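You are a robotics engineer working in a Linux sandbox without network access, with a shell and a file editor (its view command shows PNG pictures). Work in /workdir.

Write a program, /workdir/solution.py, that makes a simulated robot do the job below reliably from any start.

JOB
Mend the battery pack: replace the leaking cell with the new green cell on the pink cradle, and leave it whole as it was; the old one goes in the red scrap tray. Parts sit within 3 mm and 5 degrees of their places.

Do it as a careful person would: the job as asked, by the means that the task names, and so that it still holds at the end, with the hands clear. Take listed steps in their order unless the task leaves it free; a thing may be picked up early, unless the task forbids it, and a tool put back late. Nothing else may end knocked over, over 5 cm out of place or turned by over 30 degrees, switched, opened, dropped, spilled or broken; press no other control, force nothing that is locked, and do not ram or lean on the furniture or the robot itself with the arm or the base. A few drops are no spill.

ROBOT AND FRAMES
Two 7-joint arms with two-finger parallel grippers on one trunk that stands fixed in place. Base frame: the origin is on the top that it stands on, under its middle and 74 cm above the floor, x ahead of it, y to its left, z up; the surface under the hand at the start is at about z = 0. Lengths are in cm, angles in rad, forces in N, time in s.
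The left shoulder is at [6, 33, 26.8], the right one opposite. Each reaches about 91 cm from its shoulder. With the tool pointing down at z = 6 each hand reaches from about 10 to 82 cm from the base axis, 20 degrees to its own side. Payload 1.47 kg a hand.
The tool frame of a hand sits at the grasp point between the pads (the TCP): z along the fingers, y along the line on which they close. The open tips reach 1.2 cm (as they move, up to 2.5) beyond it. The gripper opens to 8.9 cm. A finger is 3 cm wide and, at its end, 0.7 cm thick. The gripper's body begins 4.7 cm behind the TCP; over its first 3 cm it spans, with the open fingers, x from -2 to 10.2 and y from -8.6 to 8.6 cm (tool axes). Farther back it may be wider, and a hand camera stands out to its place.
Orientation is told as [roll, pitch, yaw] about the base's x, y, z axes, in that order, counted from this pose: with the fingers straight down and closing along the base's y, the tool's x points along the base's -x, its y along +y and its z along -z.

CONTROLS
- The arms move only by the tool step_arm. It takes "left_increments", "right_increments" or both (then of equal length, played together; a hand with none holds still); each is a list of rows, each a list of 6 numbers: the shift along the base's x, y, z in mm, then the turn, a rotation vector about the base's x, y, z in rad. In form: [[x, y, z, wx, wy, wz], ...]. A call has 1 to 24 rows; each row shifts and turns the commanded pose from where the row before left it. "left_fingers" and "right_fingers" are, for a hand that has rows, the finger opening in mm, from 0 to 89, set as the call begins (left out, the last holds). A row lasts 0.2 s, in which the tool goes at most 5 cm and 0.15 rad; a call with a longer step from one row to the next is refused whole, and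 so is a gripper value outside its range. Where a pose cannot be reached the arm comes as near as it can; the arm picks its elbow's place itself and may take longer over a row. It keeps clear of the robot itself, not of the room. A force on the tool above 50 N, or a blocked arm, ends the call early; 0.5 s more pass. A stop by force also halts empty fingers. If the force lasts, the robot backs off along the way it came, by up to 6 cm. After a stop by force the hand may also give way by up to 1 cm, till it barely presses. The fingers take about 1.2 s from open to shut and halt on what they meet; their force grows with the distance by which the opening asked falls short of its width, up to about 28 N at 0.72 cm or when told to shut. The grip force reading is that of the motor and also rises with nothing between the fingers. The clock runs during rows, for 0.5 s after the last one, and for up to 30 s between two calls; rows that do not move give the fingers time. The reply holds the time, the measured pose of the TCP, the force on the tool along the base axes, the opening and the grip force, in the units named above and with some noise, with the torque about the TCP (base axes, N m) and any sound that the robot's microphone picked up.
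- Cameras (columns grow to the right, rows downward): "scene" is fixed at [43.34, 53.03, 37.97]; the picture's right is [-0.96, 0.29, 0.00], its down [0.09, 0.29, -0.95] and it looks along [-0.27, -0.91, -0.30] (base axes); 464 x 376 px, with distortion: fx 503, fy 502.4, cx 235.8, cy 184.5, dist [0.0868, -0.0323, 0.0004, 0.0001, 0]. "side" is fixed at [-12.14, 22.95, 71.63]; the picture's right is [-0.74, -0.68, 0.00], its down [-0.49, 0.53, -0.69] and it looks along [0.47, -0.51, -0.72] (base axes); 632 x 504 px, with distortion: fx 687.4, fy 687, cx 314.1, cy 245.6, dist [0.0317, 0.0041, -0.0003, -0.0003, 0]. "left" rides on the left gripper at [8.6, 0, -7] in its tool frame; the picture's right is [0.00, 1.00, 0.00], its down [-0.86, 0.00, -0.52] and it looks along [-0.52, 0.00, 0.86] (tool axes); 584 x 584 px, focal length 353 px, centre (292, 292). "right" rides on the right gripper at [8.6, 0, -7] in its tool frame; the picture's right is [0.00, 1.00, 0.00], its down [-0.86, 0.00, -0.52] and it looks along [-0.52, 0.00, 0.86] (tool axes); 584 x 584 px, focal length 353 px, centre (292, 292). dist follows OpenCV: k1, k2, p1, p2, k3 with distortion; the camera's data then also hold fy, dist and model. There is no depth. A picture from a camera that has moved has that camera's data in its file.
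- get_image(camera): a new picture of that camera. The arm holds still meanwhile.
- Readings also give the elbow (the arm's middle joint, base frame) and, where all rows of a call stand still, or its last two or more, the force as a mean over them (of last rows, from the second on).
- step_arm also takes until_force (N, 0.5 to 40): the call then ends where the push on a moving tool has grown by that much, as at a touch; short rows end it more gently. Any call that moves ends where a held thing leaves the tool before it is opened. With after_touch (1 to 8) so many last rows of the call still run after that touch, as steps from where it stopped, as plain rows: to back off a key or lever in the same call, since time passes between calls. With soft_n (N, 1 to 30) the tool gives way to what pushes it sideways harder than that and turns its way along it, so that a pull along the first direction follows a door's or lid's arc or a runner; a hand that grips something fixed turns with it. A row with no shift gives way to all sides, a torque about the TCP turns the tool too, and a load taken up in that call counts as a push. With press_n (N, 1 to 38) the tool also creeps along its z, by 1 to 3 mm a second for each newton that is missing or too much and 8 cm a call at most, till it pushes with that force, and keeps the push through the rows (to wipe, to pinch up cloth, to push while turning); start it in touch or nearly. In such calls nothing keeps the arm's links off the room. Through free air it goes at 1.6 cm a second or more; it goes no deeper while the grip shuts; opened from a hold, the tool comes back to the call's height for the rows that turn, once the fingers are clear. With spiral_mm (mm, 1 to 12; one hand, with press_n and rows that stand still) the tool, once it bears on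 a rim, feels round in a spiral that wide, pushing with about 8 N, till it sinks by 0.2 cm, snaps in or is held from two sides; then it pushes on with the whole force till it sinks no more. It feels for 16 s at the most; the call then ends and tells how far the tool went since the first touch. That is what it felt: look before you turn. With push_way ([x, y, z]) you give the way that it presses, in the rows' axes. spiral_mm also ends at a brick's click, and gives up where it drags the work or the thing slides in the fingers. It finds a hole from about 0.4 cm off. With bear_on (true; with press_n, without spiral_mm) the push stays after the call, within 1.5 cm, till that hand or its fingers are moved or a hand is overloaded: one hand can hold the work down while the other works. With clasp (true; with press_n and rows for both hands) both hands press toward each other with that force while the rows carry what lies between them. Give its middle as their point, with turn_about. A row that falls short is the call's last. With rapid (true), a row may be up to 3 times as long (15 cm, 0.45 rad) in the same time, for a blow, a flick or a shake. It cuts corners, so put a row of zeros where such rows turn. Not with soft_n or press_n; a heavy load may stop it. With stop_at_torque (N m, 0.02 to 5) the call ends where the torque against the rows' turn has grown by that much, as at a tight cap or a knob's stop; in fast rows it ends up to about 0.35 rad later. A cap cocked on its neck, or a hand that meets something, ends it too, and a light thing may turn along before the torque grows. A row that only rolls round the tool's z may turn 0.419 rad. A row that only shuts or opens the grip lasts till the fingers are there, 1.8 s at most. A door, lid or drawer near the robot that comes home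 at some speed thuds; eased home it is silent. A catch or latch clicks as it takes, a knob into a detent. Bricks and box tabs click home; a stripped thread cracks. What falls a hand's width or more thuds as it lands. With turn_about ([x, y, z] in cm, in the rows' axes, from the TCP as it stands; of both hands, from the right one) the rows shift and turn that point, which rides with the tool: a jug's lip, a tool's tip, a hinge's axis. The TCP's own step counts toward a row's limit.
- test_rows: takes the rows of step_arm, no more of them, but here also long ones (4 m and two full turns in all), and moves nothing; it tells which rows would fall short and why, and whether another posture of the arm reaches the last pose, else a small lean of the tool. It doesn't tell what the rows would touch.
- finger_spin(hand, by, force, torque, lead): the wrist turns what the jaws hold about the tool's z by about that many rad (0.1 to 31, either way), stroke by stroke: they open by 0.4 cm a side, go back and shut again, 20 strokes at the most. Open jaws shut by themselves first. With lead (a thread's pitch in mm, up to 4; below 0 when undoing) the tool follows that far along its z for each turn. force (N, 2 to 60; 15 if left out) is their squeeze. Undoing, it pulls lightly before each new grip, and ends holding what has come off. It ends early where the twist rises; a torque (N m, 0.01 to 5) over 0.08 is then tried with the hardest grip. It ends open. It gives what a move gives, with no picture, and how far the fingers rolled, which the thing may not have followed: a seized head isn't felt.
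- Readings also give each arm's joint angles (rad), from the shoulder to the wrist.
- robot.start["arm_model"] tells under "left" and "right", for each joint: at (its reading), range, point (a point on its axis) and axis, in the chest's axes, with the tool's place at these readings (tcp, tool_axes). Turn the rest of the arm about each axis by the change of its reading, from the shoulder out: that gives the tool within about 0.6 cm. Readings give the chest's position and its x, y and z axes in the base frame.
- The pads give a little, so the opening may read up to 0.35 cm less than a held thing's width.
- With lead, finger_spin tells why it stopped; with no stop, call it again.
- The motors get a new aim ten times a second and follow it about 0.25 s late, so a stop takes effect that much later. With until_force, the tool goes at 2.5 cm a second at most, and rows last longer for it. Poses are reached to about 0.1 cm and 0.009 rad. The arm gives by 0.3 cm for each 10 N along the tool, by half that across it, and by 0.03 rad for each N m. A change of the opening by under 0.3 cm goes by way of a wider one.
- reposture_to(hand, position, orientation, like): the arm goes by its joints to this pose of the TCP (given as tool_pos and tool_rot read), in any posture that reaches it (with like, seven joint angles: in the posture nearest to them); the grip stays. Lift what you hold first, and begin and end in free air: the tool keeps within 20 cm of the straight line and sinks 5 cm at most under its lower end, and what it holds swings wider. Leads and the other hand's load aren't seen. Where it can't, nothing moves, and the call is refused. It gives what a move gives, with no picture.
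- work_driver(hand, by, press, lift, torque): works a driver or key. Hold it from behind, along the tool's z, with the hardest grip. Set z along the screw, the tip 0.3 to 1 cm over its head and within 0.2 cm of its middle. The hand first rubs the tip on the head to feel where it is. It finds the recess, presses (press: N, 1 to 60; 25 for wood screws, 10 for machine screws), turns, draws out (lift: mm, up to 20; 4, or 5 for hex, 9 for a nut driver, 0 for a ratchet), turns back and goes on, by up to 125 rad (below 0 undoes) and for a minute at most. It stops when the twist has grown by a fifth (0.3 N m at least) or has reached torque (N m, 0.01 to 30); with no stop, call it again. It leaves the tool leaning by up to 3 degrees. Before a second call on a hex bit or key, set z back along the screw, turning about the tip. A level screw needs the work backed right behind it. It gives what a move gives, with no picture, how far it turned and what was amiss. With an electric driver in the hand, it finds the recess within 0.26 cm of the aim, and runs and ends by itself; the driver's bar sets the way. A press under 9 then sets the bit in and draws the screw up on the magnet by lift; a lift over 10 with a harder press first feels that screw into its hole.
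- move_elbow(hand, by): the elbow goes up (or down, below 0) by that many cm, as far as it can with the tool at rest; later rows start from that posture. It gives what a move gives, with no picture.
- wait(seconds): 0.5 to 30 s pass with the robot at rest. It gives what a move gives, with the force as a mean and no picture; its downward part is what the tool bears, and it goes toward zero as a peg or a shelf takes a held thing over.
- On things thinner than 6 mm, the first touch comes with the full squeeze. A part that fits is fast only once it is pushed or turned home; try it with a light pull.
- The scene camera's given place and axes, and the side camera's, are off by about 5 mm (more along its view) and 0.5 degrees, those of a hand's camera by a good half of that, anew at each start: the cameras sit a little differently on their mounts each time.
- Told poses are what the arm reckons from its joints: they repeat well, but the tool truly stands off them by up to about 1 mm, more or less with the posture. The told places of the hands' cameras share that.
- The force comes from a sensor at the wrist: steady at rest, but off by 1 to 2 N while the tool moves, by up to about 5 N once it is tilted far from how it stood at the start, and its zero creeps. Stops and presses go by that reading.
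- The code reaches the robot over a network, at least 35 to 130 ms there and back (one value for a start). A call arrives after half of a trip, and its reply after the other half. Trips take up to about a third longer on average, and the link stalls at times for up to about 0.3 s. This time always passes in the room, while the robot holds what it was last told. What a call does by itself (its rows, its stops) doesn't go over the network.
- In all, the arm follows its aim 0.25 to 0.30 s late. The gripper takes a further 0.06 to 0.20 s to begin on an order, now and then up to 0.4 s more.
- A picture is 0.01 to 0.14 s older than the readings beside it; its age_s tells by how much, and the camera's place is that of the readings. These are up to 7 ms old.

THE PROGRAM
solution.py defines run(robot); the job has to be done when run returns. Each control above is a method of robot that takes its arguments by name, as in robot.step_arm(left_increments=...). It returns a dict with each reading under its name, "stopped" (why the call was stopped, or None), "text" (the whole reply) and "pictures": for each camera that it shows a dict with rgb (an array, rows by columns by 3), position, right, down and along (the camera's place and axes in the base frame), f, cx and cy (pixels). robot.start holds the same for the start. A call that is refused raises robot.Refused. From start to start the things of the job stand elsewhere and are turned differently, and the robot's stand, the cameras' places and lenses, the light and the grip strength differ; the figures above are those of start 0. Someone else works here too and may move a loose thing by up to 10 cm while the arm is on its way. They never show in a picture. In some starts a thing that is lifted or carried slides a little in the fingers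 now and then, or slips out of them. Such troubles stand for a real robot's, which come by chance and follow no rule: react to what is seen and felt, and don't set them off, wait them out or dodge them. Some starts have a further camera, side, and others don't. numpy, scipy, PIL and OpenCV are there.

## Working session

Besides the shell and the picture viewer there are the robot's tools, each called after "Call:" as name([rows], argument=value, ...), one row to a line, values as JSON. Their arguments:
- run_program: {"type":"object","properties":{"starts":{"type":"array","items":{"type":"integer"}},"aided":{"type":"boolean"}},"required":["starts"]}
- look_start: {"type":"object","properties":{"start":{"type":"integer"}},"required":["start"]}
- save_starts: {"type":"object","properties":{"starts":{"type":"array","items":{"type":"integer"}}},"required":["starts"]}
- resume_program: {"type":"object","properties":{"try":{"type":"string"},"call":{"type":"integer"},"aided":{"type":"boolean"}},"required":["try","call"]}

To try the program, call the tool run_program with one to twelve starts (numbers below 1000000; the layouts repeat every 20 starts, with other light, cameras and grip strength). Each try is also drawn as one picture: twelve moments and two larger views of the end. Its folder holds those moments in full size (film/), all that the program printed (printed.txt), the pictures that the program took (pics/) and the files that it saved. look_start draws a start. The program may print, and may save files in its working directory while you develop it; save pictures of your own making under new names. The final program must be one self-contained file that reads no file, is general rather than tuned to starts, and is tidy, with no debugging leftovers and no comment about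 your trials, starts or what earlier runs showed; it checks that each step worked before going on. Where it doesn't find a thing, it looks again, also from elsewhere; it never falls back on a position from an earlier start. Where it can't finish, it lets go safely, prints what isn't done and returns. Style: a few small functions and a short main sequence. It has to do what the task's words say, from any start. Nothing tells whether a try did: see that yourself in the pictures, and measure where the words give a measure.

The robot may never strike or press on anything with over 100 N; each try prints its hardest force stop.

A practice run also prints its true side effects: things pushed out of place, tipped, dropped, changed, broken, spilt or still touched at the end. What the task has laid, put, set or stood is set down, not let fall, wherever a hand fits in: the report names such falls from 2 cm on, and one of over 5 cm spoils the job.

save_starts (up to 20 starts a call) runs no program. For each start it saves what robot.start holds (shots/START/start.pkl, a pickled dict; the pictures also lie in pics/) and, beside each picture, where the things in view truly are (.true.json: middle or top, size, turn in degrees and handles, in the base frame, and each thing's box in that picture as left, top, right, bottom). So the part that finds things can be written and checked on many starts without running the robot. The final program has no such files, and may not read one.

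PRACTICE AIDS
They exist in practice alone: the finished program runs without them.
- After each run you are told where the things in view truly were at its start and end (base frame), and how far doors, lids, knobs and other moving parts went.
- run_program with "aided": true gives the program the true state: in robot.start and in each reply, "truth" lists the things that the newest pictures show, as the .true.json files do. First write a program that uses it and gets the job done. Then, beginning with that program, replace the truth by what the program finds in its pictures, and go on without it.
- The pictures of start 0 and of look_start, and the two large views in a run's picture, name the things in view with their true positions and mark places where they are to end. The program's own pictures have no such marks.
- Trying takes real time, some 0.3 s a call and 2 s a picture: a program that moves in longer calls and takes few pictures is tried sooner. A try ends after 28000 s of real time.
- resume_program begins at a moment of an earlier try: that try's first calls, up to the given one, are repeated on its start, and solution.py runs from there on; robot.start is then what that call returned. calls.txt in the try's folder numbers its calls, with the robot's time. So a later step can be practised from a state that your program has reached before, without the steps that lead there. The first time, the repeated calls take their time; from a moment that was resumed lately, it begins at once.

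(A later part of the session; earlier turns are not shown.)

```bash
cd /workdir && cat dev/tail.py && cat lg.sh ev.sh && cat dev/ins2.py
```

```text
# ---- development harness (not part of the final program)
import sys, time, traceback, pickle
np.set_printoptions(precision=2, suppress=True, linewidth=220)
_log = open("log.txt", "w", buffering=1); _depth = [0]; _n = [0]; _truth = [None]; _calls = [0]; _t = [0]
def _p(*a): print(f"{_calls[0]:3d} {_t[0]:5.0f} " + " " * _depth[0] + " ".join(map(str, a)), file=_log)
def _s(v):
    if isinstance(v, np.ndarray) and v.shape == (4, 4): return "(%.2f %.2f %.2f|%.3f %.3f %.3f)" % tuple(numbers(v))
    if isinstance(v, Thing): return v.name
    if isinstance(v, (Bench, View)): return ""
    if isinstance(v, Hand): return v.side
    if isinstance(v, (list, tuple)): return "[" + " ".join(map(_s, v)) + "]"
    if isinstance(v, float): return "%.2f" % v
    return getattr(v, "__name__", str(v))
def _wrap(f):
    def g(*a, **k):
        _p(f.__name__, *map(_s, a), *map(_s, k.values())); _depth[0] += 1
        try:
            r = f(*a, **k)
            if r is not None and _s(r): _p("->", _s(r), *(["ctl", (numbers(a[0].hand.frame) - numbers(a[0].tool_for(a[1])))[:2]] if f.__name__ == "touch_down" else []))
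            if f.__name__ in ("lower", "settle"): _p("at", _s(a[0].frame), a[0].read("ft_force"))
            if f.__name__ in ("pinch",) and r: _p("in_hand", _s(a[0].in_hand), a[0].hand.read("gripper_width"))
            return r
        except Exception as e:
            if not hasattr(e, "_seen"): _p("!!", repr(e)); e._seen = 1
            raise
        finally: _depth[0] -= 1
    g.__name__ = f.__name__
    return g
for _k, _v in list(vars(Bench).items()):
    if callable(_v) and _k not in ("__init__", "clear", "route", "look", "look_from", "holding", "travel", "others", "tool_for", "seen_in_hand", "measure", "spot", "guesses", "credible", "locate", "locate_shell", "grip", "pick"): setattr(Bench, _k, _wrap(_v))
for _k in ("load",): setattr(Hand, _k, _wrap(getattr(Hand, _k)))
attempt = _wrap(attempt)
_names = {id(SHELL): "shell", id(LID): "lid", id(BOARD): "board", id(CLAMP): "clamp", id(NEW_CELL): "green cell", id(OLD_CELL): "leaking", id(TRAY): "red scrap"}
_mid = {"shell": (-1.3, 0, 1.5), "lid": (0, 0, 1.25), "board": (0, 0, .3), "clamp": (0, 0, .7), "red scrap": (0, 0, 1.1)}
_quiet = [0]; _fits = []
def _fitwrap(f):
    def g(view, model, guess, *a):
        _quiet[0] += 1
        try: r = f(view, model, guess, *a)
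        finally: _quiet[0] -= 1
        if not _quiet[0] and r[1] is not None:
            n = _names.get(id(model), "?"); c = apply(r[1], _mid.get(n, (0, 0, 0))); e = ""
            ts = [t for t in view.truth or [] if n in t["name"] and "centre" in t]
            if ts:
                t = min(ts, key=lambda t: np.linalg.norm(c - t["centre"])); e = f"err {c - t['centre']} yaw {t['yaw']} tilt {t['tilt']}"
            if a and a[0] is HELD: e += " dx %.2f" % relative(guess, r[1])[0, 3]
            _p("fit", f"v{view.n}", n, "%.2f" % r[0], _s(r[1]), e)
            _fits.append((view.n, n, r[0], r[1])); pickle.dump(_fits, open("fits.pkl", "wb"))
        return r
    return g
fit = _fitwrap(fit)
_spot = Bench.spot
def _spotw(self, thing, view):
    _quiet[0] += 1
    try: r = _spot(self, thing, view)
    finally: _quiet[0] -= 1
    _p("spot", f"v{view.n}", thing.name, r, "askew" if r and thing.askew else "")
    if r: fit(view, thing.model, thing.frame, HELD * 0)
    return r
Bench.spot = _spotw
_init = View.__init__; _views = {}
def _vinit(self, picture, *a):
    _init(self, picture, *a); _n[0] += 1; self.n = _n[0]; self.truth = _truth[0]
    _views[self.n] = ({k: v for k, v in picture.items() if k != "rgb"}, a, self.truth); pickle.dump(_views, open("views.pkl", "wb"))
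View.__init__ = _vinit
_bench = [None]; _was = [None]; _where = {}
_binit = Bench.__init__
def _b(self, *a): _binit(self, *a); _bench[0] = self
Bench.__init__ = _b
def _watch(r, name):
    b = _bench[0]
    if not b or not _truth[0] or "left_tool_pos" not in r: return
    tool = pose(*r["left_tool_pos"], *r["left_tool_rot"]); held = _names[id(b.held.model)] if b.held else "~"
    for t in _truth[0]:
        if "centre" not in t or any(k in t["name"] for k in ("clamp", "copier", "knurled")) or ("green" in t["name"] and t["centre"][2] > 1): continue
        c = np.array(t["centre"]); old = _where.get(t["name"])
        if old is None or np.linalg.norm(c - old) > .35:
            _where[t["name"]] = c
            if old is not None and held not in t["name"]: _p("@@ MOVED", t["name"], old, c, t["yaw"], t["tilt"])
    if not b.held: _was[0] = None; return
    ts = [t for t in _truth[0] if held in t["name"] and "centre" in t]
    if not ts: return
    t = min(ts, key=lambda t: np.linalg.norm(apply(tool, (0, 0, -2.2)) - t["centre"]))
    now = np.r_[apply(np.linalg.inv(tool), t["centre"]), t["tilt"]]
    if _was[0] is None: _was[0] = now
    elif np.linalg.norm((now - _was[0])[:3]) > .25 or (abs(now - _was[0])[3] > 2.5 and abs(tool[2, 2]) > .999):
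        _p("@@ SLID", t["name"], _was[0], now, "tool z %.1f" % tool[2, 3], r["left_gripper_width"]); _was[0] = now
_DROPS = 0; _carry = [0, None, None]; _rng = [None]
def _inject(R, name, k):
    b = _bench[0]
    if _rng[0] is None:
        _rng[0] = np.random.default_rng(int(R.start["pictures"]["left"]["rgb"].sum())); _rng.append(set(_rng[0].choice(12, _DROPS, False) + 1))
    if b and b.held is not _carry[1]:
        _carry[1] = b.held
        if b.held: _carry[0] += 1
        _carry[2] = None if _carry[0] not in _rng[1] or not b.held else _rng[0].uniform(1, 14)
    rows = k.get("left_increments")
    if name == "step_arm" and _carry[2] is not None and rows and len(k) == 1 and b.helper.frame[2, 3] > 20:
        d = np.cumsum(np.linalg.norm(np.array(rows)[:, :3], axis=1)) / 10
        if d[-1] > _carry[2]:
            i = int(np.searchsorted(d, _carry[2])); _carry[2] = None
            R.step_arm(left_increments=rows[:i + 1])
            r = R.step_arm(left_increments=[[0] * 6], left_fingers=10 * b.span + 4)
            r = R.step_arm(left_increments=[[0] * 6] * 3, left_fingers=10 * b.span - 13)
            t = r["truth"]; t = t["things"] if isinstance(t, dict) else t
            t = [x for x in t if _names[id(b.held.model)] in x["name"] and "centre" in x]
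            t = sorted(t, key=lambda x: np.linalg.norm(np.subtract(x["centre"], r["left_tool_pos"])))[:1]
            _p("@@ DROP", b.held.name, r["left_tool_pos"], [(x["centre"], x["yaw"], x["tilt"]) for x in t])
            return dict(r, stopped="the held thing left the tool")
        _carry[2] -= d[-1]
    return getattr(R, name)(**k)
class _Robot:
    def __init__(s, r): s.r = r; s.start = r.start; s.Refused = r.Refused
    def __getattr__(s, name):
        def call(**k):
            _calls[0] += 1
            r = _inject(s.r, name, k); _t[0] = r.get("t", _t[0])
            t = r.get("truth"); _truth[0] = t["things"] if isinstance(t, dict) else t
            for l in r["text"].split("\n"):
                if l and not l.startswith(("left_", "right_", "t:", "chest", "taken", "every row", "left joints", "right joints", "hardest", "stops so far")) and "as much as was asked" not in l: _p("##", name, l[:170])
            _watch(r, name)
            if name == "reposture_to": _p("joints", r[k["hand"] + "_joint angles"])
            return r
        return call
_run = run
def run(robot):
    t0 = time.time()
    try: _run(_Robot(robot))
    except Exception: _p(traceback.format_exc()[-700:]); print("EXC", traceback.format_exc()[-100:])
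    _p("real", time.time() - t0, "cpu", time.process_time())
#!/bin/bash
# lg.sh run from to : the log between two call numbers
awk -v a=$2 -v b=$3 '$1+0>=a && $1+0<=b' runs/$1/log.txt | grep -v -E "check_hold|settle|guesses|credible|-> True|-> False" | tr -s ' ' | cut -c1-${4:-150}
#!/bin/bash
grep -E "@@|!!|##" runs/$1_*/log.txt | grep -v -E "heard: (pop|snap)|MOVED battery pack shell.* 2\.[0-3]\]|touch|grown" | sed "s/runs.$1_start//; s/.log.txt//" | tr -s ' ' | cut -c1-140
import sys,glob,re,numpy as np
for kind in ("install new cell","install cell clamp","install guard board","close_pack"):
    ok=[];bad=[];first=[]
    for d in sorted(sum([glob.glob("runs/"+a) for a in sys.argv[1:]],[])):
        cur=None;n=0
        for l in open(d+"/log.txt"):
            l=" ".join(l.split())
            if " attempt " in l: cur=l.split("attempt ")[1].split(" (")[0]
            if " insert " in l: n=1
            if " lay_down" in l: n=0
            m=re.search(r"-> (-?[\d.]+) ctl \[\s*(\S+)\s+([^\s\]]+)",l)
            if m and cur==kind and n:
                p=(round(100*float(m[3])),round(100*float(m[2])))
                (ok if float(m[1])<.3 else bad).append(p)
                if n==1: first.append(p)
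                n+=1
    print(kind,"first mean (y,x)",np.mean(first,0).round(1),"sd",np.std(first,0).round(1))
    print("  ok y",sorted(p[0] for p in ok),"x range",min(p[1] for p in ok),max(p[1] for p in ok)); print("  bad",sorted(bad))
```

```bash
cd /workdir && sed -n 1,440p core.py
```

```text
"""Mend the battery pack: open it, swap the leaking cell for the new one and build it up again.

The left hand does the work, guided by its camera; the right hand holds the shell down
while the lid is pulled off. Lengths are in cm, angles in rad, poses are 4 x 4 matrices.
"""
from contextlib import contextmanager, suppress
from dataclasses import dataclass
from itertools import product

import cv2
import numpy as np
from scipy import ndimage
from scipy.optimize import least_squares
from scipy.spatial.transform import Rotation


class Trouble(Exception):
    """A step did not work out."""


class NoWay(Trouble):
    """The hand cannot get to a pose."""


# ------------------------------------------------------------------ geometry

def pose(x=0.0, y=0.0, z=0.0, roll=0.0, pitch=0.0, yaw=0.0):
    frame = np.eye(4)
    frame[:3, :3] = Rotation.from_euler("xyz", [roll, pitch, yaw]).as_matrix()
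    frame[:3, 3] = x, y, z
    return frame


def numbers(frame):
    """The arguments of pose() for a frame, with the yaw inside the left wrist's range."""
    roll, pitch, yaw = Rotation.from_matrix(frame[:3, :3]).as_euler("xyz")
    return np.r_[frame[:3, 3], roll, pitch, (yaw + 1.2) % (2 * np.pi) - 1.2]


def apply(frame, points):
    return np.asarray(points) @ frame[:3, :3].T + frame[:3, 3]


def relative(base, frame):
    return np.linalg.inv(base) @ frame


def apart(a, b):
    """Distance and angle between two poses."""
    gap = relative(a, b)
    return np.linalg.norm(gap[:3, 3]), Rotation.from_matrix(gap[:3, :3]).magnitude()


def near(a, b, distance, angle):
    return np.all(np.less(apart(a, b), (distance, angle)))


def at_height(frame, z):
    return pose(z=z - frame[2, 3]) @ frame


def flat(frame, z):
    return pose(*frame[:2, 3], z, yaw=numbers(frame)[5])


def path(stops, pace=3.5):
    """Poses, one row apart, along straight lines through the stops."""
    frames = [stops[0]]
    for a, b in zip(stops, stops[1:]):
        change = numbers(b) - numbers(a)
        count = int(max(np.linalg.norm(change[:3]) / pace, np.abs(change[3:]).sum() / 0.14)) + 1
        frames += [pose(*numbers(a) + change * (i + 1) / count) for i in range(count)]
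    return frames


def rows_along(frames):
    return [np.r_[10 * (b - a)[:3, 3], Rotation.from_matrix(b[:3, :3] @ a[:3, :3].T).as_rotvec()].tolist()
            for a, b in zip(frames, frames[1:])]


def solid(corners):
    """A convex body, as the function that gives its silhouette from an eye."""
    corners = np.array(corners)
    return lambda eye, project: corners[cv2.convexHull(np.float32(project(corners)), returnPoints=False).ravel()]


def box(length, width, foot, top, x=0.0):
    return solid([[x + i * length / 2, j * width / 2, z] for i in (-1, 1) for j in (-1, 1) for z in (foot, top)])


def upright(x, *rings):
    """An upright round body through rings of (radius, height)."""
    return solid([[x + r * np.cos(a), r * np.sin(a), z] for r, z in rings for a in np.arange(16) * np.pi / 8])


def sleeve(start, end, radius=0.9):
    """A cylinder's wall along x, as the function that gives its silhouette from an eye."""
    def silhouette(eye, project):
        spread = np.arccos(radius / max(np.hypot(eye[1], eye[2]), 1.1 * radius))
        angles = np.arctan2(eye[2], eye[1]) + np.linspace(-spread, spread, 11)
        return np.array([[x, radius * np.cos(a), radius * np.sin(a)]
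                         for x, arc in ((start, angles), (end, angles[::-1])) for a in arc])
    return silhouette


# ------------------------------------------------------------------ the pack and its parts
# A part's x runs along the pack, away from the connector; the fingers close along its y.

@dataclass(eq=False)
class Thing:
    name: str
    model: list               # (shape, colour cue) pairs
    length: float
    width: float
    top: float                # height of what is seen of it, over its origin
    grasp: float = 0.0        # height of the tool over its origin
    levels: tuple = (0.0,)    # heights of its origin on the table and in the pack
    depth: float = 0.0        # how far it sinks into its seat
    sure: float = 0.7         # share of its outline that must be found
    reversible: bool = False  # looks the same after half a turn
    seat: np.ndarray = None   # its place in the shell
    frame: np.ndarray = None  # where it was last seen or put

    @property
    def askew(self):
        return not np.isclose(self.frame[2, 3], self.levels).any()

    def holds(self, turned=False):
        """Poses of the tool on this thing, the two plain ones first, each with the span between the fingers."""
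        places = [(0, 0, self.width), (0, np.pi / 2, self.length)]
        if self.length > 7:
            places = [(share * self.length, 0, self.width) for share in (0, 0.22, -0.22)]
        tips = self.grasp - finger_reach(self.width)
        for lean, (x, yaw, span), end in product((0, 0.35, -0.35), places, (np.pi, 0) if turned else (0, np.pi)):
            yield pose(x, z=tips + 1.2 * abs(lean), pitch=lean, yaw=yaw + end) @ pose(z=finger_reach(span)), span


def finger_reach(opening):
    """How far the finger tips stand beyond the tool point."""
    return 2.5 - opening ** 2 / 60


SHELL = [(box(21.4, 5.9, 0.2, 0.8), "dark"), (box(2.6, 2.9, 0.2, 1.8, -12.1), "dark"),
         (box(1.24, 2.24, 1.83, 1.83, -12.76), "warm")]
LID = [(box(13.0, 3.63, 2.5, 2.5), "white")]
BOARD = [(box(11.56, 2.18, 0, 0.17), "blue"), (box(3.2, 2.2, 0.6, 0.6), "white"),
         (box(1.1, 1.8, 0.16, 0.6, -5.03), "white")]
CLAMP = [(box(2.0, 5.1, 1.45, 1.45), "white"), (box(2.0, 5.1, 1.15, 1.45), "white"), (upright(0, (0.27, 1.45)), "dark")]
NEW_CELL = [(sleeve(-3.2, 2.35), "green"), (sleeve(2.45, 3.18), "red")]
OLD_CELL = [(sleeve(-3.2, 2.35), "warm"), (sleeve(2.45, 3.18), "red")]
TRAY = [(box(12.0, 9.0, 1.0, 2.2), "red")]

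HALF_TURN = pose(yaw=np.pi)
CELL_SEATS = [pose(x, y, 1.2, yaw=yaw) for x in (-6.9, 0, 6.9) for y, yaw in ((1.7, np.pi), (-1.7, 0))]
CONNECTOR = pose(-12.8, z=1.8)
PACK_WEIGHT = 3.7  # N

PROBES = [(0.05, 0), (0.13, 0), (-0.03, 0), (0.05, 0.09), (0.05, -0.09), (0.05, 0), (0.22, 0), (-0.12, 0)]
CARRY = 6.8  # tool height at which a held part clears everything on the table
LOOKOUTS = [pose(x, y, z, pitch=0.35, yaw=np.pi / 2)
            for x, y, z in ((25, -21, 29), (17, -14, 22), (31, -6, 24), (29, -32, 20))]

# The right arm waits with its shoulder turned back, out of the left arm's way, and its forearm off the wall.
PARK = pose(42, -25, 54, yaw=np.pi / 2)
SHOULDER_AHEAD = [-1.06, -0.24, 0.98, 1.21, 0.23, 2.06, 1.58]
SHOULDER_BACK = [2.08, 0.24, -2.17, 1.21, 0.23, 2.06, 1.58]
REACHING_DOWN = [2.25, 0.7, -2.1, 2.7, 0.55, 1.4, 1.22]

GRID = 0.2
TABLE = np.stack(np.meshgrid(np.arange(-6, 58, GRID), np.arange(-52, 16, GRID), 0, indexing="ij"), -1)[:, :, 0]
ROBOT_FEET = [(0, 0), (6, -33)]
LEFT_SHOULDER = (6, 33)

# ------------------------------------------------------------------ seeing

CUES = {
    "white": lambda r, g, b: np.minimum(np.minimum(r, g), b),
    "dark": lambda r, g, b: -1.5 * np.minimum((g + b) / 2, 0.7),
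    "green": lambda r, g, b: 2 * np.maximum(g - np.maximum(r, b), 0),
    "red": lambda r, g, b: 2 * np.maximum(r + b - 2 * np.maximum(g, b), 0),
    "blue": lambda r, g, b: 3 * np.maximum(b - g, 0),
    "warm": lambda r, g, b: 3 * np.maximum(np.minimum(3 * r - 2 * g, g) - b, 0),
}
LYING = np.array([1, 1, 0, 0, 0, 0.3])  # how freely a fit may change each of the six numbers of a pose
ASKEW = np.array([1, 1, 1, 0.1, 0.1, 0.3])
TIPPED = np.array([1, 1, 1, 0, 0.1, 0.3])
HELD = np.array([1, 0, 0, 0, 0, 0])


class View:
    """A picture of the hand camera, with the place it was taken from."""

    def __init__(self, picture, tool, opening, mount, white):
        self.rgb = cv2.GaussianBlur((picture["rgb"] / white).astype(np.float32), (0, 0), 0.9)
        self.cues = {name: cue(*cv2.split(self.rgb)) for name, cue in CUES.items()}
        self.focal, self.centre = picture["f"], np.array([picture["cx"], picture["cy"]]) - 0.5
        self.tool, self.opening, self.mount = tool, opening, mount

    def project(self, points):
        local = apply(np.linalg.inv(self.tool @ self.mount), points)
        return local[..., :2] / np.maximum(local[..., 2:], 0.5) * self.focal + self.centre

    def eye(self, frame):
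        return relative(frame, self.tool @ self.mount)[:3, 3]

    def sees(self, points):
        """Which points lie in the picture and are not behind the gripper."""
        eye = self.eye(self.tool)
        rays = apply(np.linalg.inv(self.tool), points) - eye
        seen = (np.abs(self.project(points) - self.centre) < self.centre - 4).all(-1)
        for x in (-1.6, 0, 1.6):
            share = (x - eye[0]) / np.maximum(rays[..., 0], 1e-3)
            aside = np.abs(eye[1] + share * rays[..., 1]) - self.opening / 2
            height = eye[2] + share * rays[..., 2]
            finger = (aside > 0.05) & (height > -2.6) & (aside < 1.6 + 3 * np.maximum(height, 0))
            seen &= ~((share < 1) & (finger | (height > 4.2)))
        return seen

    def patch(self, image, frame, length, width):
        """The values of an image over a flat rectangle."""
        grid = np.stack(np.meshgrid(*(np.arange(-side / 2, side / 2, 0.1) for side in (length, width)), 0), -1)
        return sample(image, self.project(apply(frame, grid[:, :, 0])))


def sample(image, pixels):
    return cv2.remap(image, pixels.astype(np.float32), None, cv2.INTER_LINEAR, borderMode=cv2.BORDER_REPLICATE)


def outline(shape, eye, project, most=160):
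    """Points spread along a shape's silhouette, and their outward normals in the picture."""
    loop = shape(eye, project)
    pixels = project(loop)
    sides = np.roll(pixels, -1, 0) - pixels
    lengths = np.linalg.norm(sides, axis=1) + 1e-9
    ends = np.cumsum(lengths)
    count = int(np.clip(ends[-1] / 4, 8, most))
    along = (np.arange(count) + 0.5) * ends[-1] / count
    i = np.searchsorted(ends, along)
    share = ((ends[i] - along) / lengths[i])[:, None]
    outward = np.sign(cv2.contourArea(pixels.astype(np.float32), True)) * np.array([1, -1])
    return share * loop[i] + (1 - share) * np.roll(loop, -1, 0)[i], sides[i, ::-1] * outward / lengths[i, None]


def match_edges(view, model, frame, reach):
    """Rows of (outline point, its normal, the edge along that normal, whether there is one, whether it shows)."""
    steps = np.arange(-reach - 1, reach + 1.1, 0.25)
    found = []
    for shape, cue in model:
        points, normals = outline(shape, view.eye(frame), lambda p: view.project(apply(frame, p)))
        pixels = view.project(apply(frame, points))
        profile = sample(view.cues[cue], pixels[:, None] + steps[:, None] * normals[:, None])
        fall = profile[:, :-8] - profile[:, 8:]
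        peak = (fall >= np.roll(fall, 1, 1)) & (fall >= np.roll(fall, -1, 1))
        best = np.argmax(fall * peak / (1 + (steps[4:-4] / reach) ** 2), axis=1)
        strong = fall[np.arange(len(best)), best] > 0.04
        edges = pixels + steps[4 + best, None] * normals
        seen = view.sees(apply(frame, points))
        found.append(np.c_[points, normals, edges, strong & seen, seen])
    return np.vstack(found)


def edge_errors(view, matches, frame):
    gaps = view.project(apply(frame, matches[:, :3])) - matches[:, 5:7]
    return (gaps * matches[:, 3:5]).sum(1) * matches[:, 7]


def share_found(view, matches, frame):
    return np.sum((np.abs(edge_errors(view, matches, frame)) < 1.3) * matches[:, 7]) / max(matches[:, 8].sum(), 1)


def fit(view, model, frame, freedom=LYING):
    """Move a model onto its edges in the picture; give the share of its outline found, and its pose."""
    for reach in (14, 8, 4, 3):
        matches = match_edges(view, model, frame, reach)
        if matches[:, 8].mean() < 0.6:
            return 0.0, frame
        shift = least_squares(lambda s: np.r_[edge_errors(view, matches, frame @ pose(*s * freedom)), s],
                              np.zeros(6), loss="cauchy", f_scale=reach / 4, max_nfev=8).x
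        frame = frame @ pose(*shift * freedom)
    return share_found(view, matches, frame), frame


def candidates(view, thing, z, count):
    """The likeliest poses at height z, from sliding the thing's outline over a top view of the table."""
    plane = TABLE + [0, 0, z + thing.top]
    pixels, seen, pad = view.project(plane), view.sees(plane), 80
    maps = {cue: np.pad(sample(view.cues[cue], pixels), pad, "edge") for _, cue in thing.model}
    yaws = np.arange(0, 2 * np.pi, np.pi / 30)
    scores = np.zeros((len(yaws), *seen.shape), np.float32)
    for score, yaw in zip(scores, yaws):
        for shape, cue in thing.model:
            def from_above(points):
                return apply(pose(yaw=yaw), points)[:, :2] / GRID + pad
            points, normals = outline(shape, (0, 0, 100), from_above, most=28)
            for point, normal in zip(from_above(points), normals):
                inner, outer = (maps[cue][i:i + seen.shape[0], j:j + seen.shape[1]]
                                for i, j in np.rint([point - 1.8 * normal, point + 1.8 * normal]).astype(int))
                score += np.clip(inner - outer, -0.1, 0.2)
    best, poses = scores.max(0) * seen, []
    for _ in range(count):
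        i, j = np.unravel_index(best.argmax(), best.shape)
        poses.append(pose(*TABLE[i, j, :2], z, yaw=yaws[scores[:, i, j].argmax()]))
        best[distance_from(TABLE[i, j]) < 1.5] = 0
    return poses


def in_line(view, thing, frame, other):
    """Whether two poses of a thing show at the same place in a picture."""
    eye = view.eye(np.eye(4))
    a, b = (apply(each, [0, 0, thing.top]) - eye for each in (frame, other))
    return np.linalg.norm(np.cross(a, b)) < 0.6 * np.linalg.norm(a)


def distance_from(point):
    return np.linalg.norm(TABLE[..., :2] - np.asarray(point)[:2], axis=-1)


def footprint(thing, frame, margin=0.0, fingers=False):
    """The part of the table that a thing takes up, alone or with the fingers beside it."""
    offsets = np.abs(apply(np.linalg.inv(frame), TABLE)[..., :2]) - margin
    beside = (offsets < [1.8, thing.width / 2 + 1.2]).all(-1)
    return (offsets < [thing.length / 2, thing.width / 2]).all(-1) | beside & fingers


def overlaps(area, thing, lying, fingers):
    """Where on the table a thing, turned like this, would reach into an area."""
    kernel = footprint(thing, pose(*TABLE[70, 70]) @ lying, 0.4, fingers)[:141, :141]
    return cv2.filter2D(np.float32(area), -1, np.float32(kernel)) > 0.5


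def map_table(view, pack):
    """Where the mat is bare, where the table is, and how high the leaflet and the robot stand over it."""
    colour = cv2.GaussianBlur(sample(view.rgb, view.project(TABLE)), (0, 0), 1)
    light = colour.mean(-1) + 1e-3
    r, g, b = cv2.split(colour / light[..., None])
    seen, ahead = view.sees(TABLE), TABLE[..., 0] - pack[0, 3]
    mat = seen & (g - r > 0.15) & (b - g > 0) & (b - g < 0.3) & (light > 0.25)
    plain = seen & (np.ptp([r, g, b], axis=0) < 0.17) & (light > 0.4)
    patches, _ = ndimage.label(ndimage.binary_opening(plain & (ahead > 6), iterations=5))
    leaflet = (patches > 0) & (np.bincount(patches.ravel())[patches] * GRID ** 2 > 60)
    heights = 1.4 * GRID * np.cumsum(np.maximum.accumulate(leaflet), axis=0)
    for foot in ROBOT_FEET:
        heights[distance_from(foot) < 7.3] = 14
    return mat, plain & (ahead < 0) & (distance_from(pack[:, 3]) < 24), heights


# ------------------------------------------------------------------ moving

class Hand:
    def __init__(self, robot, side):
        self.robot, self.side, self.reply = robot, side, robot.start

    def read(self, name):
        return self.reply[f"{self.side}_{name}"]

    @property
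    def frame(self):
        return pose(*self.read("tool_pos"), *self.read("tool_rot"))

    def step(self, rows, opening=None, **options):
        """Play rows; tell whether they all ran."""
        if opening is not None:
            options[f"{self.side}_fingers"] = float(np.clip(10 * opening, 0, 89))
        for i in range(0, len(rows), 24):
            self.reply = self.robot.step_arm(**{f"{self.side}_increments": rows[i:i + 24]}, **options)
            if self.reply["stopped"]:
                return False
        return True

    def stay(self, rows=2, opening=None, **options):
        self.step([[0.0] * 6] * rows, opening, **options)

    def move(self, *stops, opening=None, pace=3.5):
        if self.step(rows_along(path([self.frame, *stops], pace)), opening):
            if not near(self.frame, stops[-1], 0.3, 0.03):
                self.step(rows_along(path([self.frame, stops[-1]])))
            if near(self.frame, stops[-1], 0.7, 0.06):
                return
        raise Trouble(f"the {self.side} hand did not get where it should: {self.reply['stopped'] or 'out of reach'}")

    def settle(self, target):
        for _ in range(4):
            gap = (target - self.frame)[:3, 3]
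            if np.linalg.norm(gap * [1, 1, 0.3]) > 0.055:
                self.step([[*10 * gap, 0, 0, 0]])

    def feel(self, target, force=3.0):
        """Go gently to a pose; tell whether something was touched on the way."""
        return not self.step(rows_along(path([self.frame, target], 0.2)), until_force=force)

    def lower(self, z, force=3.0):
        return self.feel(at_height(self.frame, z), force)

    def rise(self, z=CARRY):
        if self.frame[2, 3] < z - 0.2:
            self.move(at_height(self.frame, z), pace=1.0)

    def load(self):
        """The weight that the hand bears, but for the sensor's zero."""
        self.reply = self.robot.wait(seconds=0.6)
        return -self.read("ft_force")[2]

    def reposture(self, target, like):
        place = numbers(target).tolist()
        self.reply = self.robot.reposture_to(hand=self.side, position=place[:3], orientation=place[3:], like=like)
        if self.reply["stopped"]:
            raise Trouble(f"the {self.side} arm is blocked")

    def reaches(self, stops):
        frames = path([self.frame, *stops], 1.2)
        rows = rows_along(frames[:-1:len(frames) // 24 + 1] + frames[-1:])
        return "fall short" not in self.robot.test_rows(**{f"{self.side}_increments": rows})["text"]


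class Bench:
    """The two hands, and what is known of the things before them."""

    def __init__(self, robot):
        self.robot, self.hand, self.helper = robot, Hand(robot, "left"), Hand(robot, "right")
        picture = robot.start["pictures"]["left"]
        camera = np.column_stack([picture[key] for key in ("right", "down", "along", "position")])
        self.mount = relative(self.hand.frame, np.vstack([camera, [0, 0, 0, 1]]))
        self.white = np.full(3, 180.0)
        self.heights, self.mat, self.taken = np.zeros(TABLE.shape[:2]), None, None
        self.held = self.in_hand = self.span = None
        self.shell = Thing("shell", SHELL, 21.6, 5.9, top=1.0, sure=0.48)
        self.tray = Thing("scrap tray", TRAY, 12.0, 9.0, top=2.0, sure=0.55, reversible=True)
        self.lid = Thing("lid", LID, 21.6, 5.9, 2.5, 2.6, (1.0,), 0.85, 0.8, reversible=True, seat=pose(z=1.0))
        self.board = Thing("guard board", BOARD, 11.6, 2.2, 0.3, 2.58, (0, 2.5), 0.6, seat=pose(z=2.5))
        self.clamps = [
            Thing(name, CLAMP, 2.0, 5.1, 1.4, 2.85, (0, 1.05), 2.05, reversible=True, seat=pose(x, z=1.05))
            for name, x in (("first cell clamp", -3.45), ("second cell clamp", 3.45))]
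        self.new_cell, self.old_cell = (Thing(name, model, 6.5, 1.8, 0.0, 2.25, (0.9, 1.2), 0.8)
                                        for name, model in (("new cell", NEW_CELL), ("leaking cell", OLD_CELL)))

    def others(self, thing):
        things = (self.shell, self.tray, self.lid, self.board, *self.clamps, self.new_cell, self.old_cell)
        return [other for other in things if other is not thing and other.frame is not None]

    # Getting about
```

```bash
cd /workdir && sed -n 441,900p core.py
```

```text
    def height_at(self, points):
        cells = np.clip((points - TABLE[0, 0])[..., :2] / GRID + 0.5, 0, np.subtract(self.heights.shape, 1))
        return self.heights[tuple(np.moveaxis(cells.astype(int), -1, 0))]

    def clear(self, frame, opening, shifts=np.zeros(3)):
        """Whether the gripper and its camera, at this pose, stay off the leaflet and the robot's feet."""
        side = max(opening / 2 + 4.2, 5.2)
        points = apply(frame, [(-10.5, -2, 5), (-10.5, 2, 5), (0, -side, 4), (0, side, 4), (5, 0, 8)])
        return (points[:, 2] > self.height_at(points + shifts[..., None, :]) + 1).all(-1)

    def route(self, target, opening):
        """Stops that lead to a pose, turning where there is room; None if there is no such way."""
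        here = self.hand.frame
        spots = [here, target] + ([] if self.shell.frame is None else [at_height(self.shell.frame, CARRY)])
        ways = [[pose(*spot[:3, 3], *numbers(frame)[3:]) for frame in (here, target)] + [target] for spot in spots]
        for stops in [[target]] + ways:
            if all(self.clear(frame, opening) for frame in path([here, *stops])[2:]) and self.hand.reaches(stops):
                return stops
        return None

    def travel(self, *targets, opening=8.9):
        """Go over everything on the table to the first of these poses that can be reached."""
        self.hand.rise()
        for target in targets:
            stops = self.route(target, self.span if self.held else opening)
            if stops:
                return self.hand.move(*stops, pace=2.0) if self.held else self.hand.move(*stops, opening=opening)
        raise NoWay("there is no clear way for the hand")

    # Looking

    def look(self):
        picture = self.robot.get_image(camera="left")["pictures"]["left"]
        return View(picture, self.hand.frame, self.hand.read("gripper_width"), self.mount, self.white)

    def look_from(self, *targets, opening=8.9):
        self.travel(*targets, opening=opening)
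        self.hand.stay(1)
        return self.look()

    def measure(self, thing, view):
        """Correct a thing's pose from a picture; tell whether it is there."""
        share, frame = fit(view, thing.model, thing.frame)
        if share > thing.sure:
            thing.frame = frame
        return share > thing.sure

    def guesses(self, thing, view):
        """Poses to begin a fit from, each with its freedom: flat on the table, in its seat, or askew on something."""
        rest, count = thing.levels[0], 12 if thing is self.new_cell and thing.seat is not None else 4
        yield from ((guess, LYING) for guess in candidates(view, thing, rest, count))
        if thing.seat is not None and self.shell.frame is not None:
            yield self.shell.frame @ thing.seat, LYING
        if thing not in (self.shell, self.tray):
            freedom = TIPPED if thing in (self.new_cell, self.old_cell) else ASKEW
            for z in rest + np.arange(0.6, 3.5):
                yield from ((guess, freedom) for guess in candidates(view, thing, z, count))

    def credible(self, thing, view, frame):
        """Whether a thing can lie like this, and is not mixed up with print or with another of its kind."""
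        twins = [other.frame for other in self.others(thing) if other.model is thing.model]
        if thing is self.new_cell and thing.seat is not None:
            twins = [self.shell.frame @ seat for seat in CELL_SEATS if seat is not thing.seat]
        if self.shell in self.others(thing) and np.all(abs(relative(self.shell.frame, frame)[:3, 3]) < (10, 2.6, 0.91)):
            return False
        if thing.model is CLAMP:
            dull, bright = np.percentile(view.patch(view.cues["white"], frame @ pose(z=thing.top), 1.5, 4.5), (15, 85))
            if dull < max(0.5, 0.7 * bright):
                return False
        on_table = -0.4 < frame[2, 3] - thing.levels[0] < 3.8 and self.height_at(frame[:3, 3]) < 4
        return on_table and frame[2, 2] > 0.75 and not any(in_line(view, thing, frame, twin) for twin in twins)

    def spot(self, thing, view):
        """Find a thing anywhere in a picture; tell whether it is there."""
        found = []
        for guess, freedom in self.guesses(thing, view):
            share, frame = fit(view, thing.model, guess, freedom)
            if share > thing.sure and self.credible(thing, view, frame):
                found.append((share + 0.06 * (freedom is LYING), frame))
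        if found:
            frame = max(found, key=lambda each: each[0])[1]
            turned = thing.reversible and thing.frame is not None and apart(frame, thing.frame)[1] > np.pi / 2
            thing.frame = frame @ HALF_TURN if turned else frame
        return bool(found)

    def search(self, thing):
        """Look over the whole table for a thing, from one place after another."""
        lookouts = LOOKOUTS
        if thing.frame is not None:
            lookouts = lookouts + [pose(*thing.frame[:2, 3], 14, yaw=yaw) for yaw in np.arange(4) * np.pi / 2]
        for lookout in lookouts:
            with suppress(NoWay):
                view = self.look_from(lookout)
                if self.spot(thing, view):
                    return view
        raise Trouble(f"the {thing.name} is nowhere to be seen")

    def locate(self, thing, holds):
        """Bring the hand over one of a thing's holds and measure its pose from there; search for it if it is gone."""
        for _ in range(5):
            expected = thing.frame
            overs = [at_height(flat(expected, 0) @ hold, CARRY + 3 * thing.askew) for hold in holds]
            view = self.look_from(*overs, opening=thing.width + 1.4)
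            if not thing.askew and self.measure(thing, view) or not self.held and self.spot(thing, view):
                if near(thing.frame, expected, 0.5, 0.15):
                    return view
            elif self.held:
                self.lay_down()
                self.search(thing)
                break
            else:
                self.search(thing)
        raise Trouble(f"the {thing.name} is not where it was")

    def locate_shell(self):
        return self.locate(self.shell, [pose(-4.8), pose(-2)])

    def calibrate(self):
        """Find the closed pack, and learn from its label how the camera sits and what white looks like."""
        view = self.search(self.lid)
        ends = [flat(self.lid.frame, 0) @ turn for turn in (np.eye(4), HALF_TURN)]
        self.shell.frame = max(ends, key=lambda end: view.patch(view.cues["warm"], end @ CONNECTOR, 3, 3).mean())
        tint = np.percentile(view.patch(view.rgb, self.lid.frame @ pose(z=self.lid.top), 12, 3), 90, axis=(0, 1))
        self.white, view.rgb = self.white * tint, view.rgb / tint.astype(np.float32)
        self.heights = map_table(view, self.shell.frame)[2]
        views = [self.look_from(self.shell.frame @ pose(x, y, z, yaw=yaw)) for x, y, z, yaw in
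                 ((-2.5, 0, 9, 0), (3, -3, 14, 0), (0, -3, 10, np.pi / 2), (2, 0, 8, np.pi))]
        guess, spread, state = self.shell.frame @ self.lid.seat, np.r_[[0.3] * 3, [0.006] * 3, 1, 1, 0.05], np.zeros(9)

        def lid_at(values):
            *mount, x, y, yaw = values * spread
            for each in views:
                each.mount = self.mount @ pose(*mount)
            return guess @ pose(x, y, yaw=yaw)

        def errors(values):
            lid = lid_at(values)
            return np.concatenate([edge_errors(*pair, lid) for pair in zip(views, matches)] + [values])

        for reach in (30, 16, 8, 4, 3):
            matches = [match_edges(each, LID, lid_at(state), reach) for each in views]
            state = least_squares(errors, state, loss="soft_l1", f_scale=reach / 5).x
        if min(share_found(*pair, lid_at(state)) for pair in zip(views, matches)) < 0.6:
            raise Trouble("the pictures of the pack do not agree")
        self.lid.frame, self.mount = lid_at(state), views[0].mount
        self.shell.frame = at_height(self.lid.frame, 0)

    def survey(self):
        """Map where the table is bare and what stands high on it."""
        maps = [map_table(self.look_from(lookout), self.shell.frame) for lookout in LOOKOUTS[:3]]
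        mat, table, self.heights = np.max(maps, axis=0)
        self.mat = mat > 0
        self.taken = ndimage.binary_opening(mat + table == 0, iterations=2) | (self.heights > 0) & ~self.mat

    def free_spot(self, tried):
        """A bare place nearby to lay the held part aside, with room for the hand."""
        thing = self.held
        taken, kept = self.taken | tried, np.zeros_like(self.taken)
        for other in self.others(thing):
            taken |= footprint(other, other.frame, 0.3)
            kept |= footprint(other, other.frame, fingers=True)
        handy = (np.abs(distance_from(LEFT_SHOULDER) - 46) < 18) & (TABLE[..., 0] > 5)
        for foot in ROBOT_FEET:
            handy &= distance_from(foot) > 14
        unwanted = self.mat if thing is self.lid else ~self.mat * (2 if thing.model is CLAMP else 0)
        places = []
        for turn in (0, np.pi / 2, -np.pi / 2, np.pi):
            lying = pose(z=thing.levels[0], yaw=numbers(self.shell.frame @ thing.seat)[5] + turn)
            fits = handy & ~overlaps(taken, thing, lying, True) & ~overlaps(kept, thing, lying, False)
            fits &= self.clear(self.tool_for(lying), self.span + 1.4, TABLE)
            margin = np.minimum(GRID * ndimage.distance_transform_edt(fits), 1.5)
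            cost = distance_from(self.hand.frame[:, 3]) - 3 * margin + 8 * unwanted + 2 * abs(turn) + 1e3 * ~fits
            places.append((cost.min(), pose(*TABLE.reshape(-1, 3)[cost.argmin()]) @ lying))
        cost, place = min(places, key=lambda each: each[0])
        if cost > 100:
            raise Trouble(f"there is no room to lay the {thing.name} aside")
        return place

    def find_leak(self):
        """Find the one cell in the open pack that is brown instead of green, and note where the parts sit."""
        for x in (-1, -4, 2):
            view = self.look_from(self.shell.frame @ pose(x, z=12))
            brown = view.cues["warm"] - view.cues["green"]
            rust = [view.patch(brown, self.shell.frame @ seat @ pose(z=0.8), 3, 0.6).mean() for seat in CELL_SEATS]
            if max(rust) > 0:
                self.old_cell.seat = self.new_cell.seat = CELL_SEATS[np.argmax(rust)]
                for part in (self.board, *self.clamps, self.old_cell):
                    part.frame = self.shell.frame @ part.seat
                return
        raise Trouble("no leaking cell is to be seen")

    def scrapped(self):
        """Find the tray; tell whether the brown cell shows in it."""
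        view = self.search(self.tray)
        brown = view.patch(view.cues["warm"] - view.cues["red"], self.tray.frame @ pose(z=1.8), 11, 8) > 0
        return brown.mean() > 0.05

    # Handling

    def pinch(self, thing, hold, span):
        """Lower the fingers beside a thing and close them; tell whether they hold it."""
        grasp = thing.frame @ hold
        if not near(at_height(self.hand.frame, grasp[2, 3]), grasp, 0.6, 0.2):
            self.travel(grasp @ pose(z=5), opening=span + 1.4)
        if not self.route(grasp, span + 0.8):
            raise NoWay("there is no room for the hand")
        self.hand.move(grasp @ pose(z=2), opening=span + 0.8)
        self.hand.feel(grasp, force=4)
        x, _, z, _, pitch, _ = numbers(relative(self.hand.frame, grasp))
        if z > -0.3:
            self.hand.stay(opening=span - 1.3)
            self.held, self.span, self.in_hand = thing, span, pose(x, z=z, pitch=pitch) @ np.linalg.inv(hold)
            if self.holding():
                self.in_hand = self.seen_in_hand()[1]
                return True
            self.release(thing.frame)
        return False

    def pick(self, thing, turned=False):
        """Take a thing in the first way that works; tell whether that is a plain hold on a thing lying flat."""
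        holds, spans = zip(*thing.holds(turned))
        for number, (hold, span) in enumerate(zip(holds, spans)):
            self.locate(thing, holds)
            with suppress(NoWay):
                if self.pinch(thing, hold, span):
                    return number < 2 and not thing.askew
                thing.frame = pose(z=0.01) @ thing.frame  # no longer known to lie flat
        raise Trouble(f"the fingers cannot get at the {thing.name}")

    def grip(self, thing):
        if not self.pick(thing, turned=thing.seat[0, 0] < 0):
            raise Trouble(f"the {thing.name} lay awkwardly and has to be taken anew")

    def holding(self):
        gone = "left the tool" in (self.hand.reply["stopped"] or "")
        return self.held is not None and abs(self.hand.read("gripper_width") - self.span) < 0.25 and not gone

    def seen_in_hand(self):
        view = self.look()
        share, frame = fit(view, self.held.model, view.tool @ self.in_hand, HELD)
        return share, relative(view.tool, frame)

    def check_hold(self):
        share, in_hand = self.seen_in_hand()
        if not (self.holding() and share > 0.25 and near(in_hand, self.in_hand, 0.08, 1)):
            raise Trouble(f"the {self.held.name} has slid in the fingers")

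    def tool_for(self, goal):
        return goal @ np.linalg.inv(self.in_hand)

    def touch_down(self, goal):
        """Lower the held part till it bears; give how far over its goal that is."""
        z = self.tool_for(goal)[2, 3]
        if not (self.hand.lower(z - 0.7) and self.holding()):
            raise Trouble(f"the {self.held.name} did not come to rest")
        return self.hand.frame[2, 3] - z

    def insert(self):
        """Bring the held part over its seat, and feel with light touches till it goes in."""
        part = self.held
        goals = [self.shell.frame @ pose(x, y) @ part.seat for x, y in PROBES]
        self.travel(at_height(self.tool_for(goals[0]), CARRY))
        if not self.hand.lower(self.tool_for(goals[0])[2, 3] + part.depth + 0.25):
            for goal in goals:
                self.hand.settle(pose(z=part.depth + 0.25) @ self.tool_for(goal))
                self.check_hold()
                if self.touch_down(goal) < 0.25:
                    part.frame = self.shell.frame @ part.seat
                    return
        raise Trouble(f"the {part.name} does not go into its place")

    def lay_down(self):
        """Lay the held part on the table, at another place if something is in the way."""
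        part, tried = self.held, False
        self.travel(at_height(self.tool_for(flat(self.hand.frame @ self.in_hand, 0)), CARRY))
        for slack in (0.75, 0.75, 0.75, 1.5):
            spot = self.free_spot(tried)
            with suppress(NoWay):
                self.travel(at_height(self.tool_for(spot), CARRY))
                if self.touch_down(spot) < slack:
                    return self.release(spot)
            tried |= distance_from(spot[:, 3]) < 1
        raise Trouble(f"the {part.name} cannot be laid aside")

    def release(self, frame):
        self.held.frame, self.held = frame, None
        self.hand.stay(opening=self.span + 0.7)
        self.hand.rise()

    def free_hand(self):
        """After a failed step: lay down what is still held, or note where it was lost, and lift the hand."""
        for _ in range(2):
            if self.holding():
                with suppress(Trouble):
                    self.lay_down()
        if self.holding():
            self.hand.lower(self.held.grasp - 0.5)
        if self.held:
            self.release(self.hand.frame @ self.in_hand)
        self.hand.rise(CARRY + 3)


# ------------------------------------------------------------------ the steps of the job

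def make_room(bench):
    bench.hand.move(at_height(bench.hand.frame, 33), pose(32, -2, 33))
    if not near(bench.helper.frame, PARK, 10, np.pi):
        bench.helper.move(pose(34, -29, 38), opening=0)
    for posture in (SHOULDER_AHEAD, SHOULDER_BACK):
        bench.helper.reposture(PARK, posture)


@contextmanager
def shell_held_down(bench):
    """Press the right hand's shut fingers on the connector, leaning away from that arm's own foot."""
    helper, tip = bench.helper, (bench.shell.frame @ CONNECTOR)[:3, 3]
    lean = np.clip((34 - np.linalg.norm(tip[:2] - ROBOT_FEET[1])) / 32, 0, 0.7)
    contact = pose(*tip, roll=lean, yaw=numbers(bench.shell.frame)[5]) @ pose(z=finger_reach(0))
    try:
        helper.reposture(pose(y=-1, z=8) @ contact, REACHING_DOWN)
        helper.move(pose(z=1.4) @ contact)
        if not helper.lower(contact[2, 3] - 0.4, force=4):
            raise Trouble("the connector is not under the right hand")
        helper.stay(5, press_n=15, bear_on=True, push_way=[0, 0, -1])
        yield
    finally:
        if helper.frame[2, 3] < CARRY:
            helper.move(pose(y=-0.3, z=1.5) @ helper.frame, pose(y=-2, z=8) @ helper.frame)
        helper.reposture(PARK, SHOULDER_BACK)


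def open_pack(bench):
    hand, lid = bench.hand, bench.lid
    empty = hand.load()
    bench.pick(lid, turned=True)
    lid.levels = (0, lid.seat[2, 3])
    if near(lid.frame, flat(lid.frame, 0) @ lid.seat, 0.3, 0.05):
        bench.shell.frame = flat(lid.frame, 0)
        try:
            with shell_held_down(bench):
                hand.step([[0, 0, 1.5, 0, 0, 0]] * 9)
            if hand.load() > empty + PACK_WEIGHT / 2:
                raise Trouble("the lid did not come off")
        except (Trouble, bench.robot.Refused):
            hand.lower(bench.tool_for(lid.frame)[2, 3])
            bench.release(lid.frame)
            raise
    bench.lay_down()
    bench.locate_shell()


def lay_aside(bench, part):
    bench.pick(part)
    bench.lay_down()


def scrap(bench):
    if bench.scrapped():
        return
    cell = bench.old_cell
    bench.grip(cell)
    bench.hand.rise()
    tools = [pose(yaw=np.pi / 2), pose(roll=0.25, yaw=np.pi), pose(roll=0.45, yaw=np.pi), pose(roll=-0.45)]
    goals = [pose(*bench.tray.frame[:2, 3], 1.3, *numbers(tool @ bench.in_hand)[3:]) for tool in tools]
    goal = next((goal for goal in goals if bench.route(bench.tool_for(goal), cell.width)), goals[0])
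    bench.travel(pose(z=3) @ bench.tool_for(goal))
    if bench.touch_down(goal) > 0.8:
        raise Trouble("the leaking cell does not go into the tray")
    bench.release(flat(goal, goal[2, 3]))
    if not bench.scrapped():
        raise Trouble("the leaking cell is not in the tray")


def install(bench, part):
    bench.grip(part)
    bench.locate_shell()
    bench.insert()
    bench.release(part.frame)
    view = bench.locate_shell()
    if not (bench.measure(part, view) and near(part.frame, bench.shell.frame @ part.seat, 0.3, 0.08)):
        raise Trouble(f"the {part.name} does not sit in its place")


def close_pack(bench):
    hand, lid = bench.hand, bench.lid
    if not lid.askew:
        bench.locate_shell()
    empty = hand.load()
    bench.grip(lid)
    if not near(lid.frame, bench.shell.frame @ lid.seat, 0.8, np.pi):
        bench.insert()
    home = hand.frame
    hand.stay(8, press_n=20)
    snapped = "snap" in hand.reply["text"]
    hand.rise(home[2, 3] + 0.5)
    hand.settle(pose(z=0.5) @ home)
    if hand.load() < empty + PACK_WEIGHT / 2 and not snapped:
        raise Trouble("the lid does not snap in")
    hand.lower(home[2, 3] - 0.3, force=PACK_WEIGHT + 1)
    bench.release(lid.frame)


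def attempt(bench, step, *arguments):
    """Carry out a step, freeing the hand and beginning it anew after a setback; tell whether it worked."""
    for _ in range(7):
        try:
            step(bench, *arguments)
            return True
        except (Trouble, bench.robot.Refused) as trouble:
            print(f"Setback: {trouble}")
        with suppress(Trouble, bench.robot.Refused):
            bench.free_hand()
    return False


def run(robot):
    bench = Bench(robot)
    covers = [bench.board, *bench.clamps]
    steps = [("make room for the left arm", make_room),
             ("find the pack", Bench.calibrate),
             ("find the new cell", Bench.search, bench.new_cell),
             ("look over the table", Bench.survey),
             ("open the pack", open_pack),
             ("find the leaking cell", Bench.find_leak),
             *((f"take out the {part.name}", lay_aside, part) for part in covers),
             ("put the leaking cell in the scrap tray", scrap),
             *((f"put in the {part.name}", install, part) for part in [bench.new_cell, *covers[::-1]]),
             ("close the pack", close_pack)]
    while steps and attempt(bench, *steps[0][1:]):
        steps.pop(0)
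    attempt(bench, Bench.travel, LOOKOUTS[0])
    print("Not done: " + "; ".join(step[0] for step in steps) if steps else "The pack is mended.")
```

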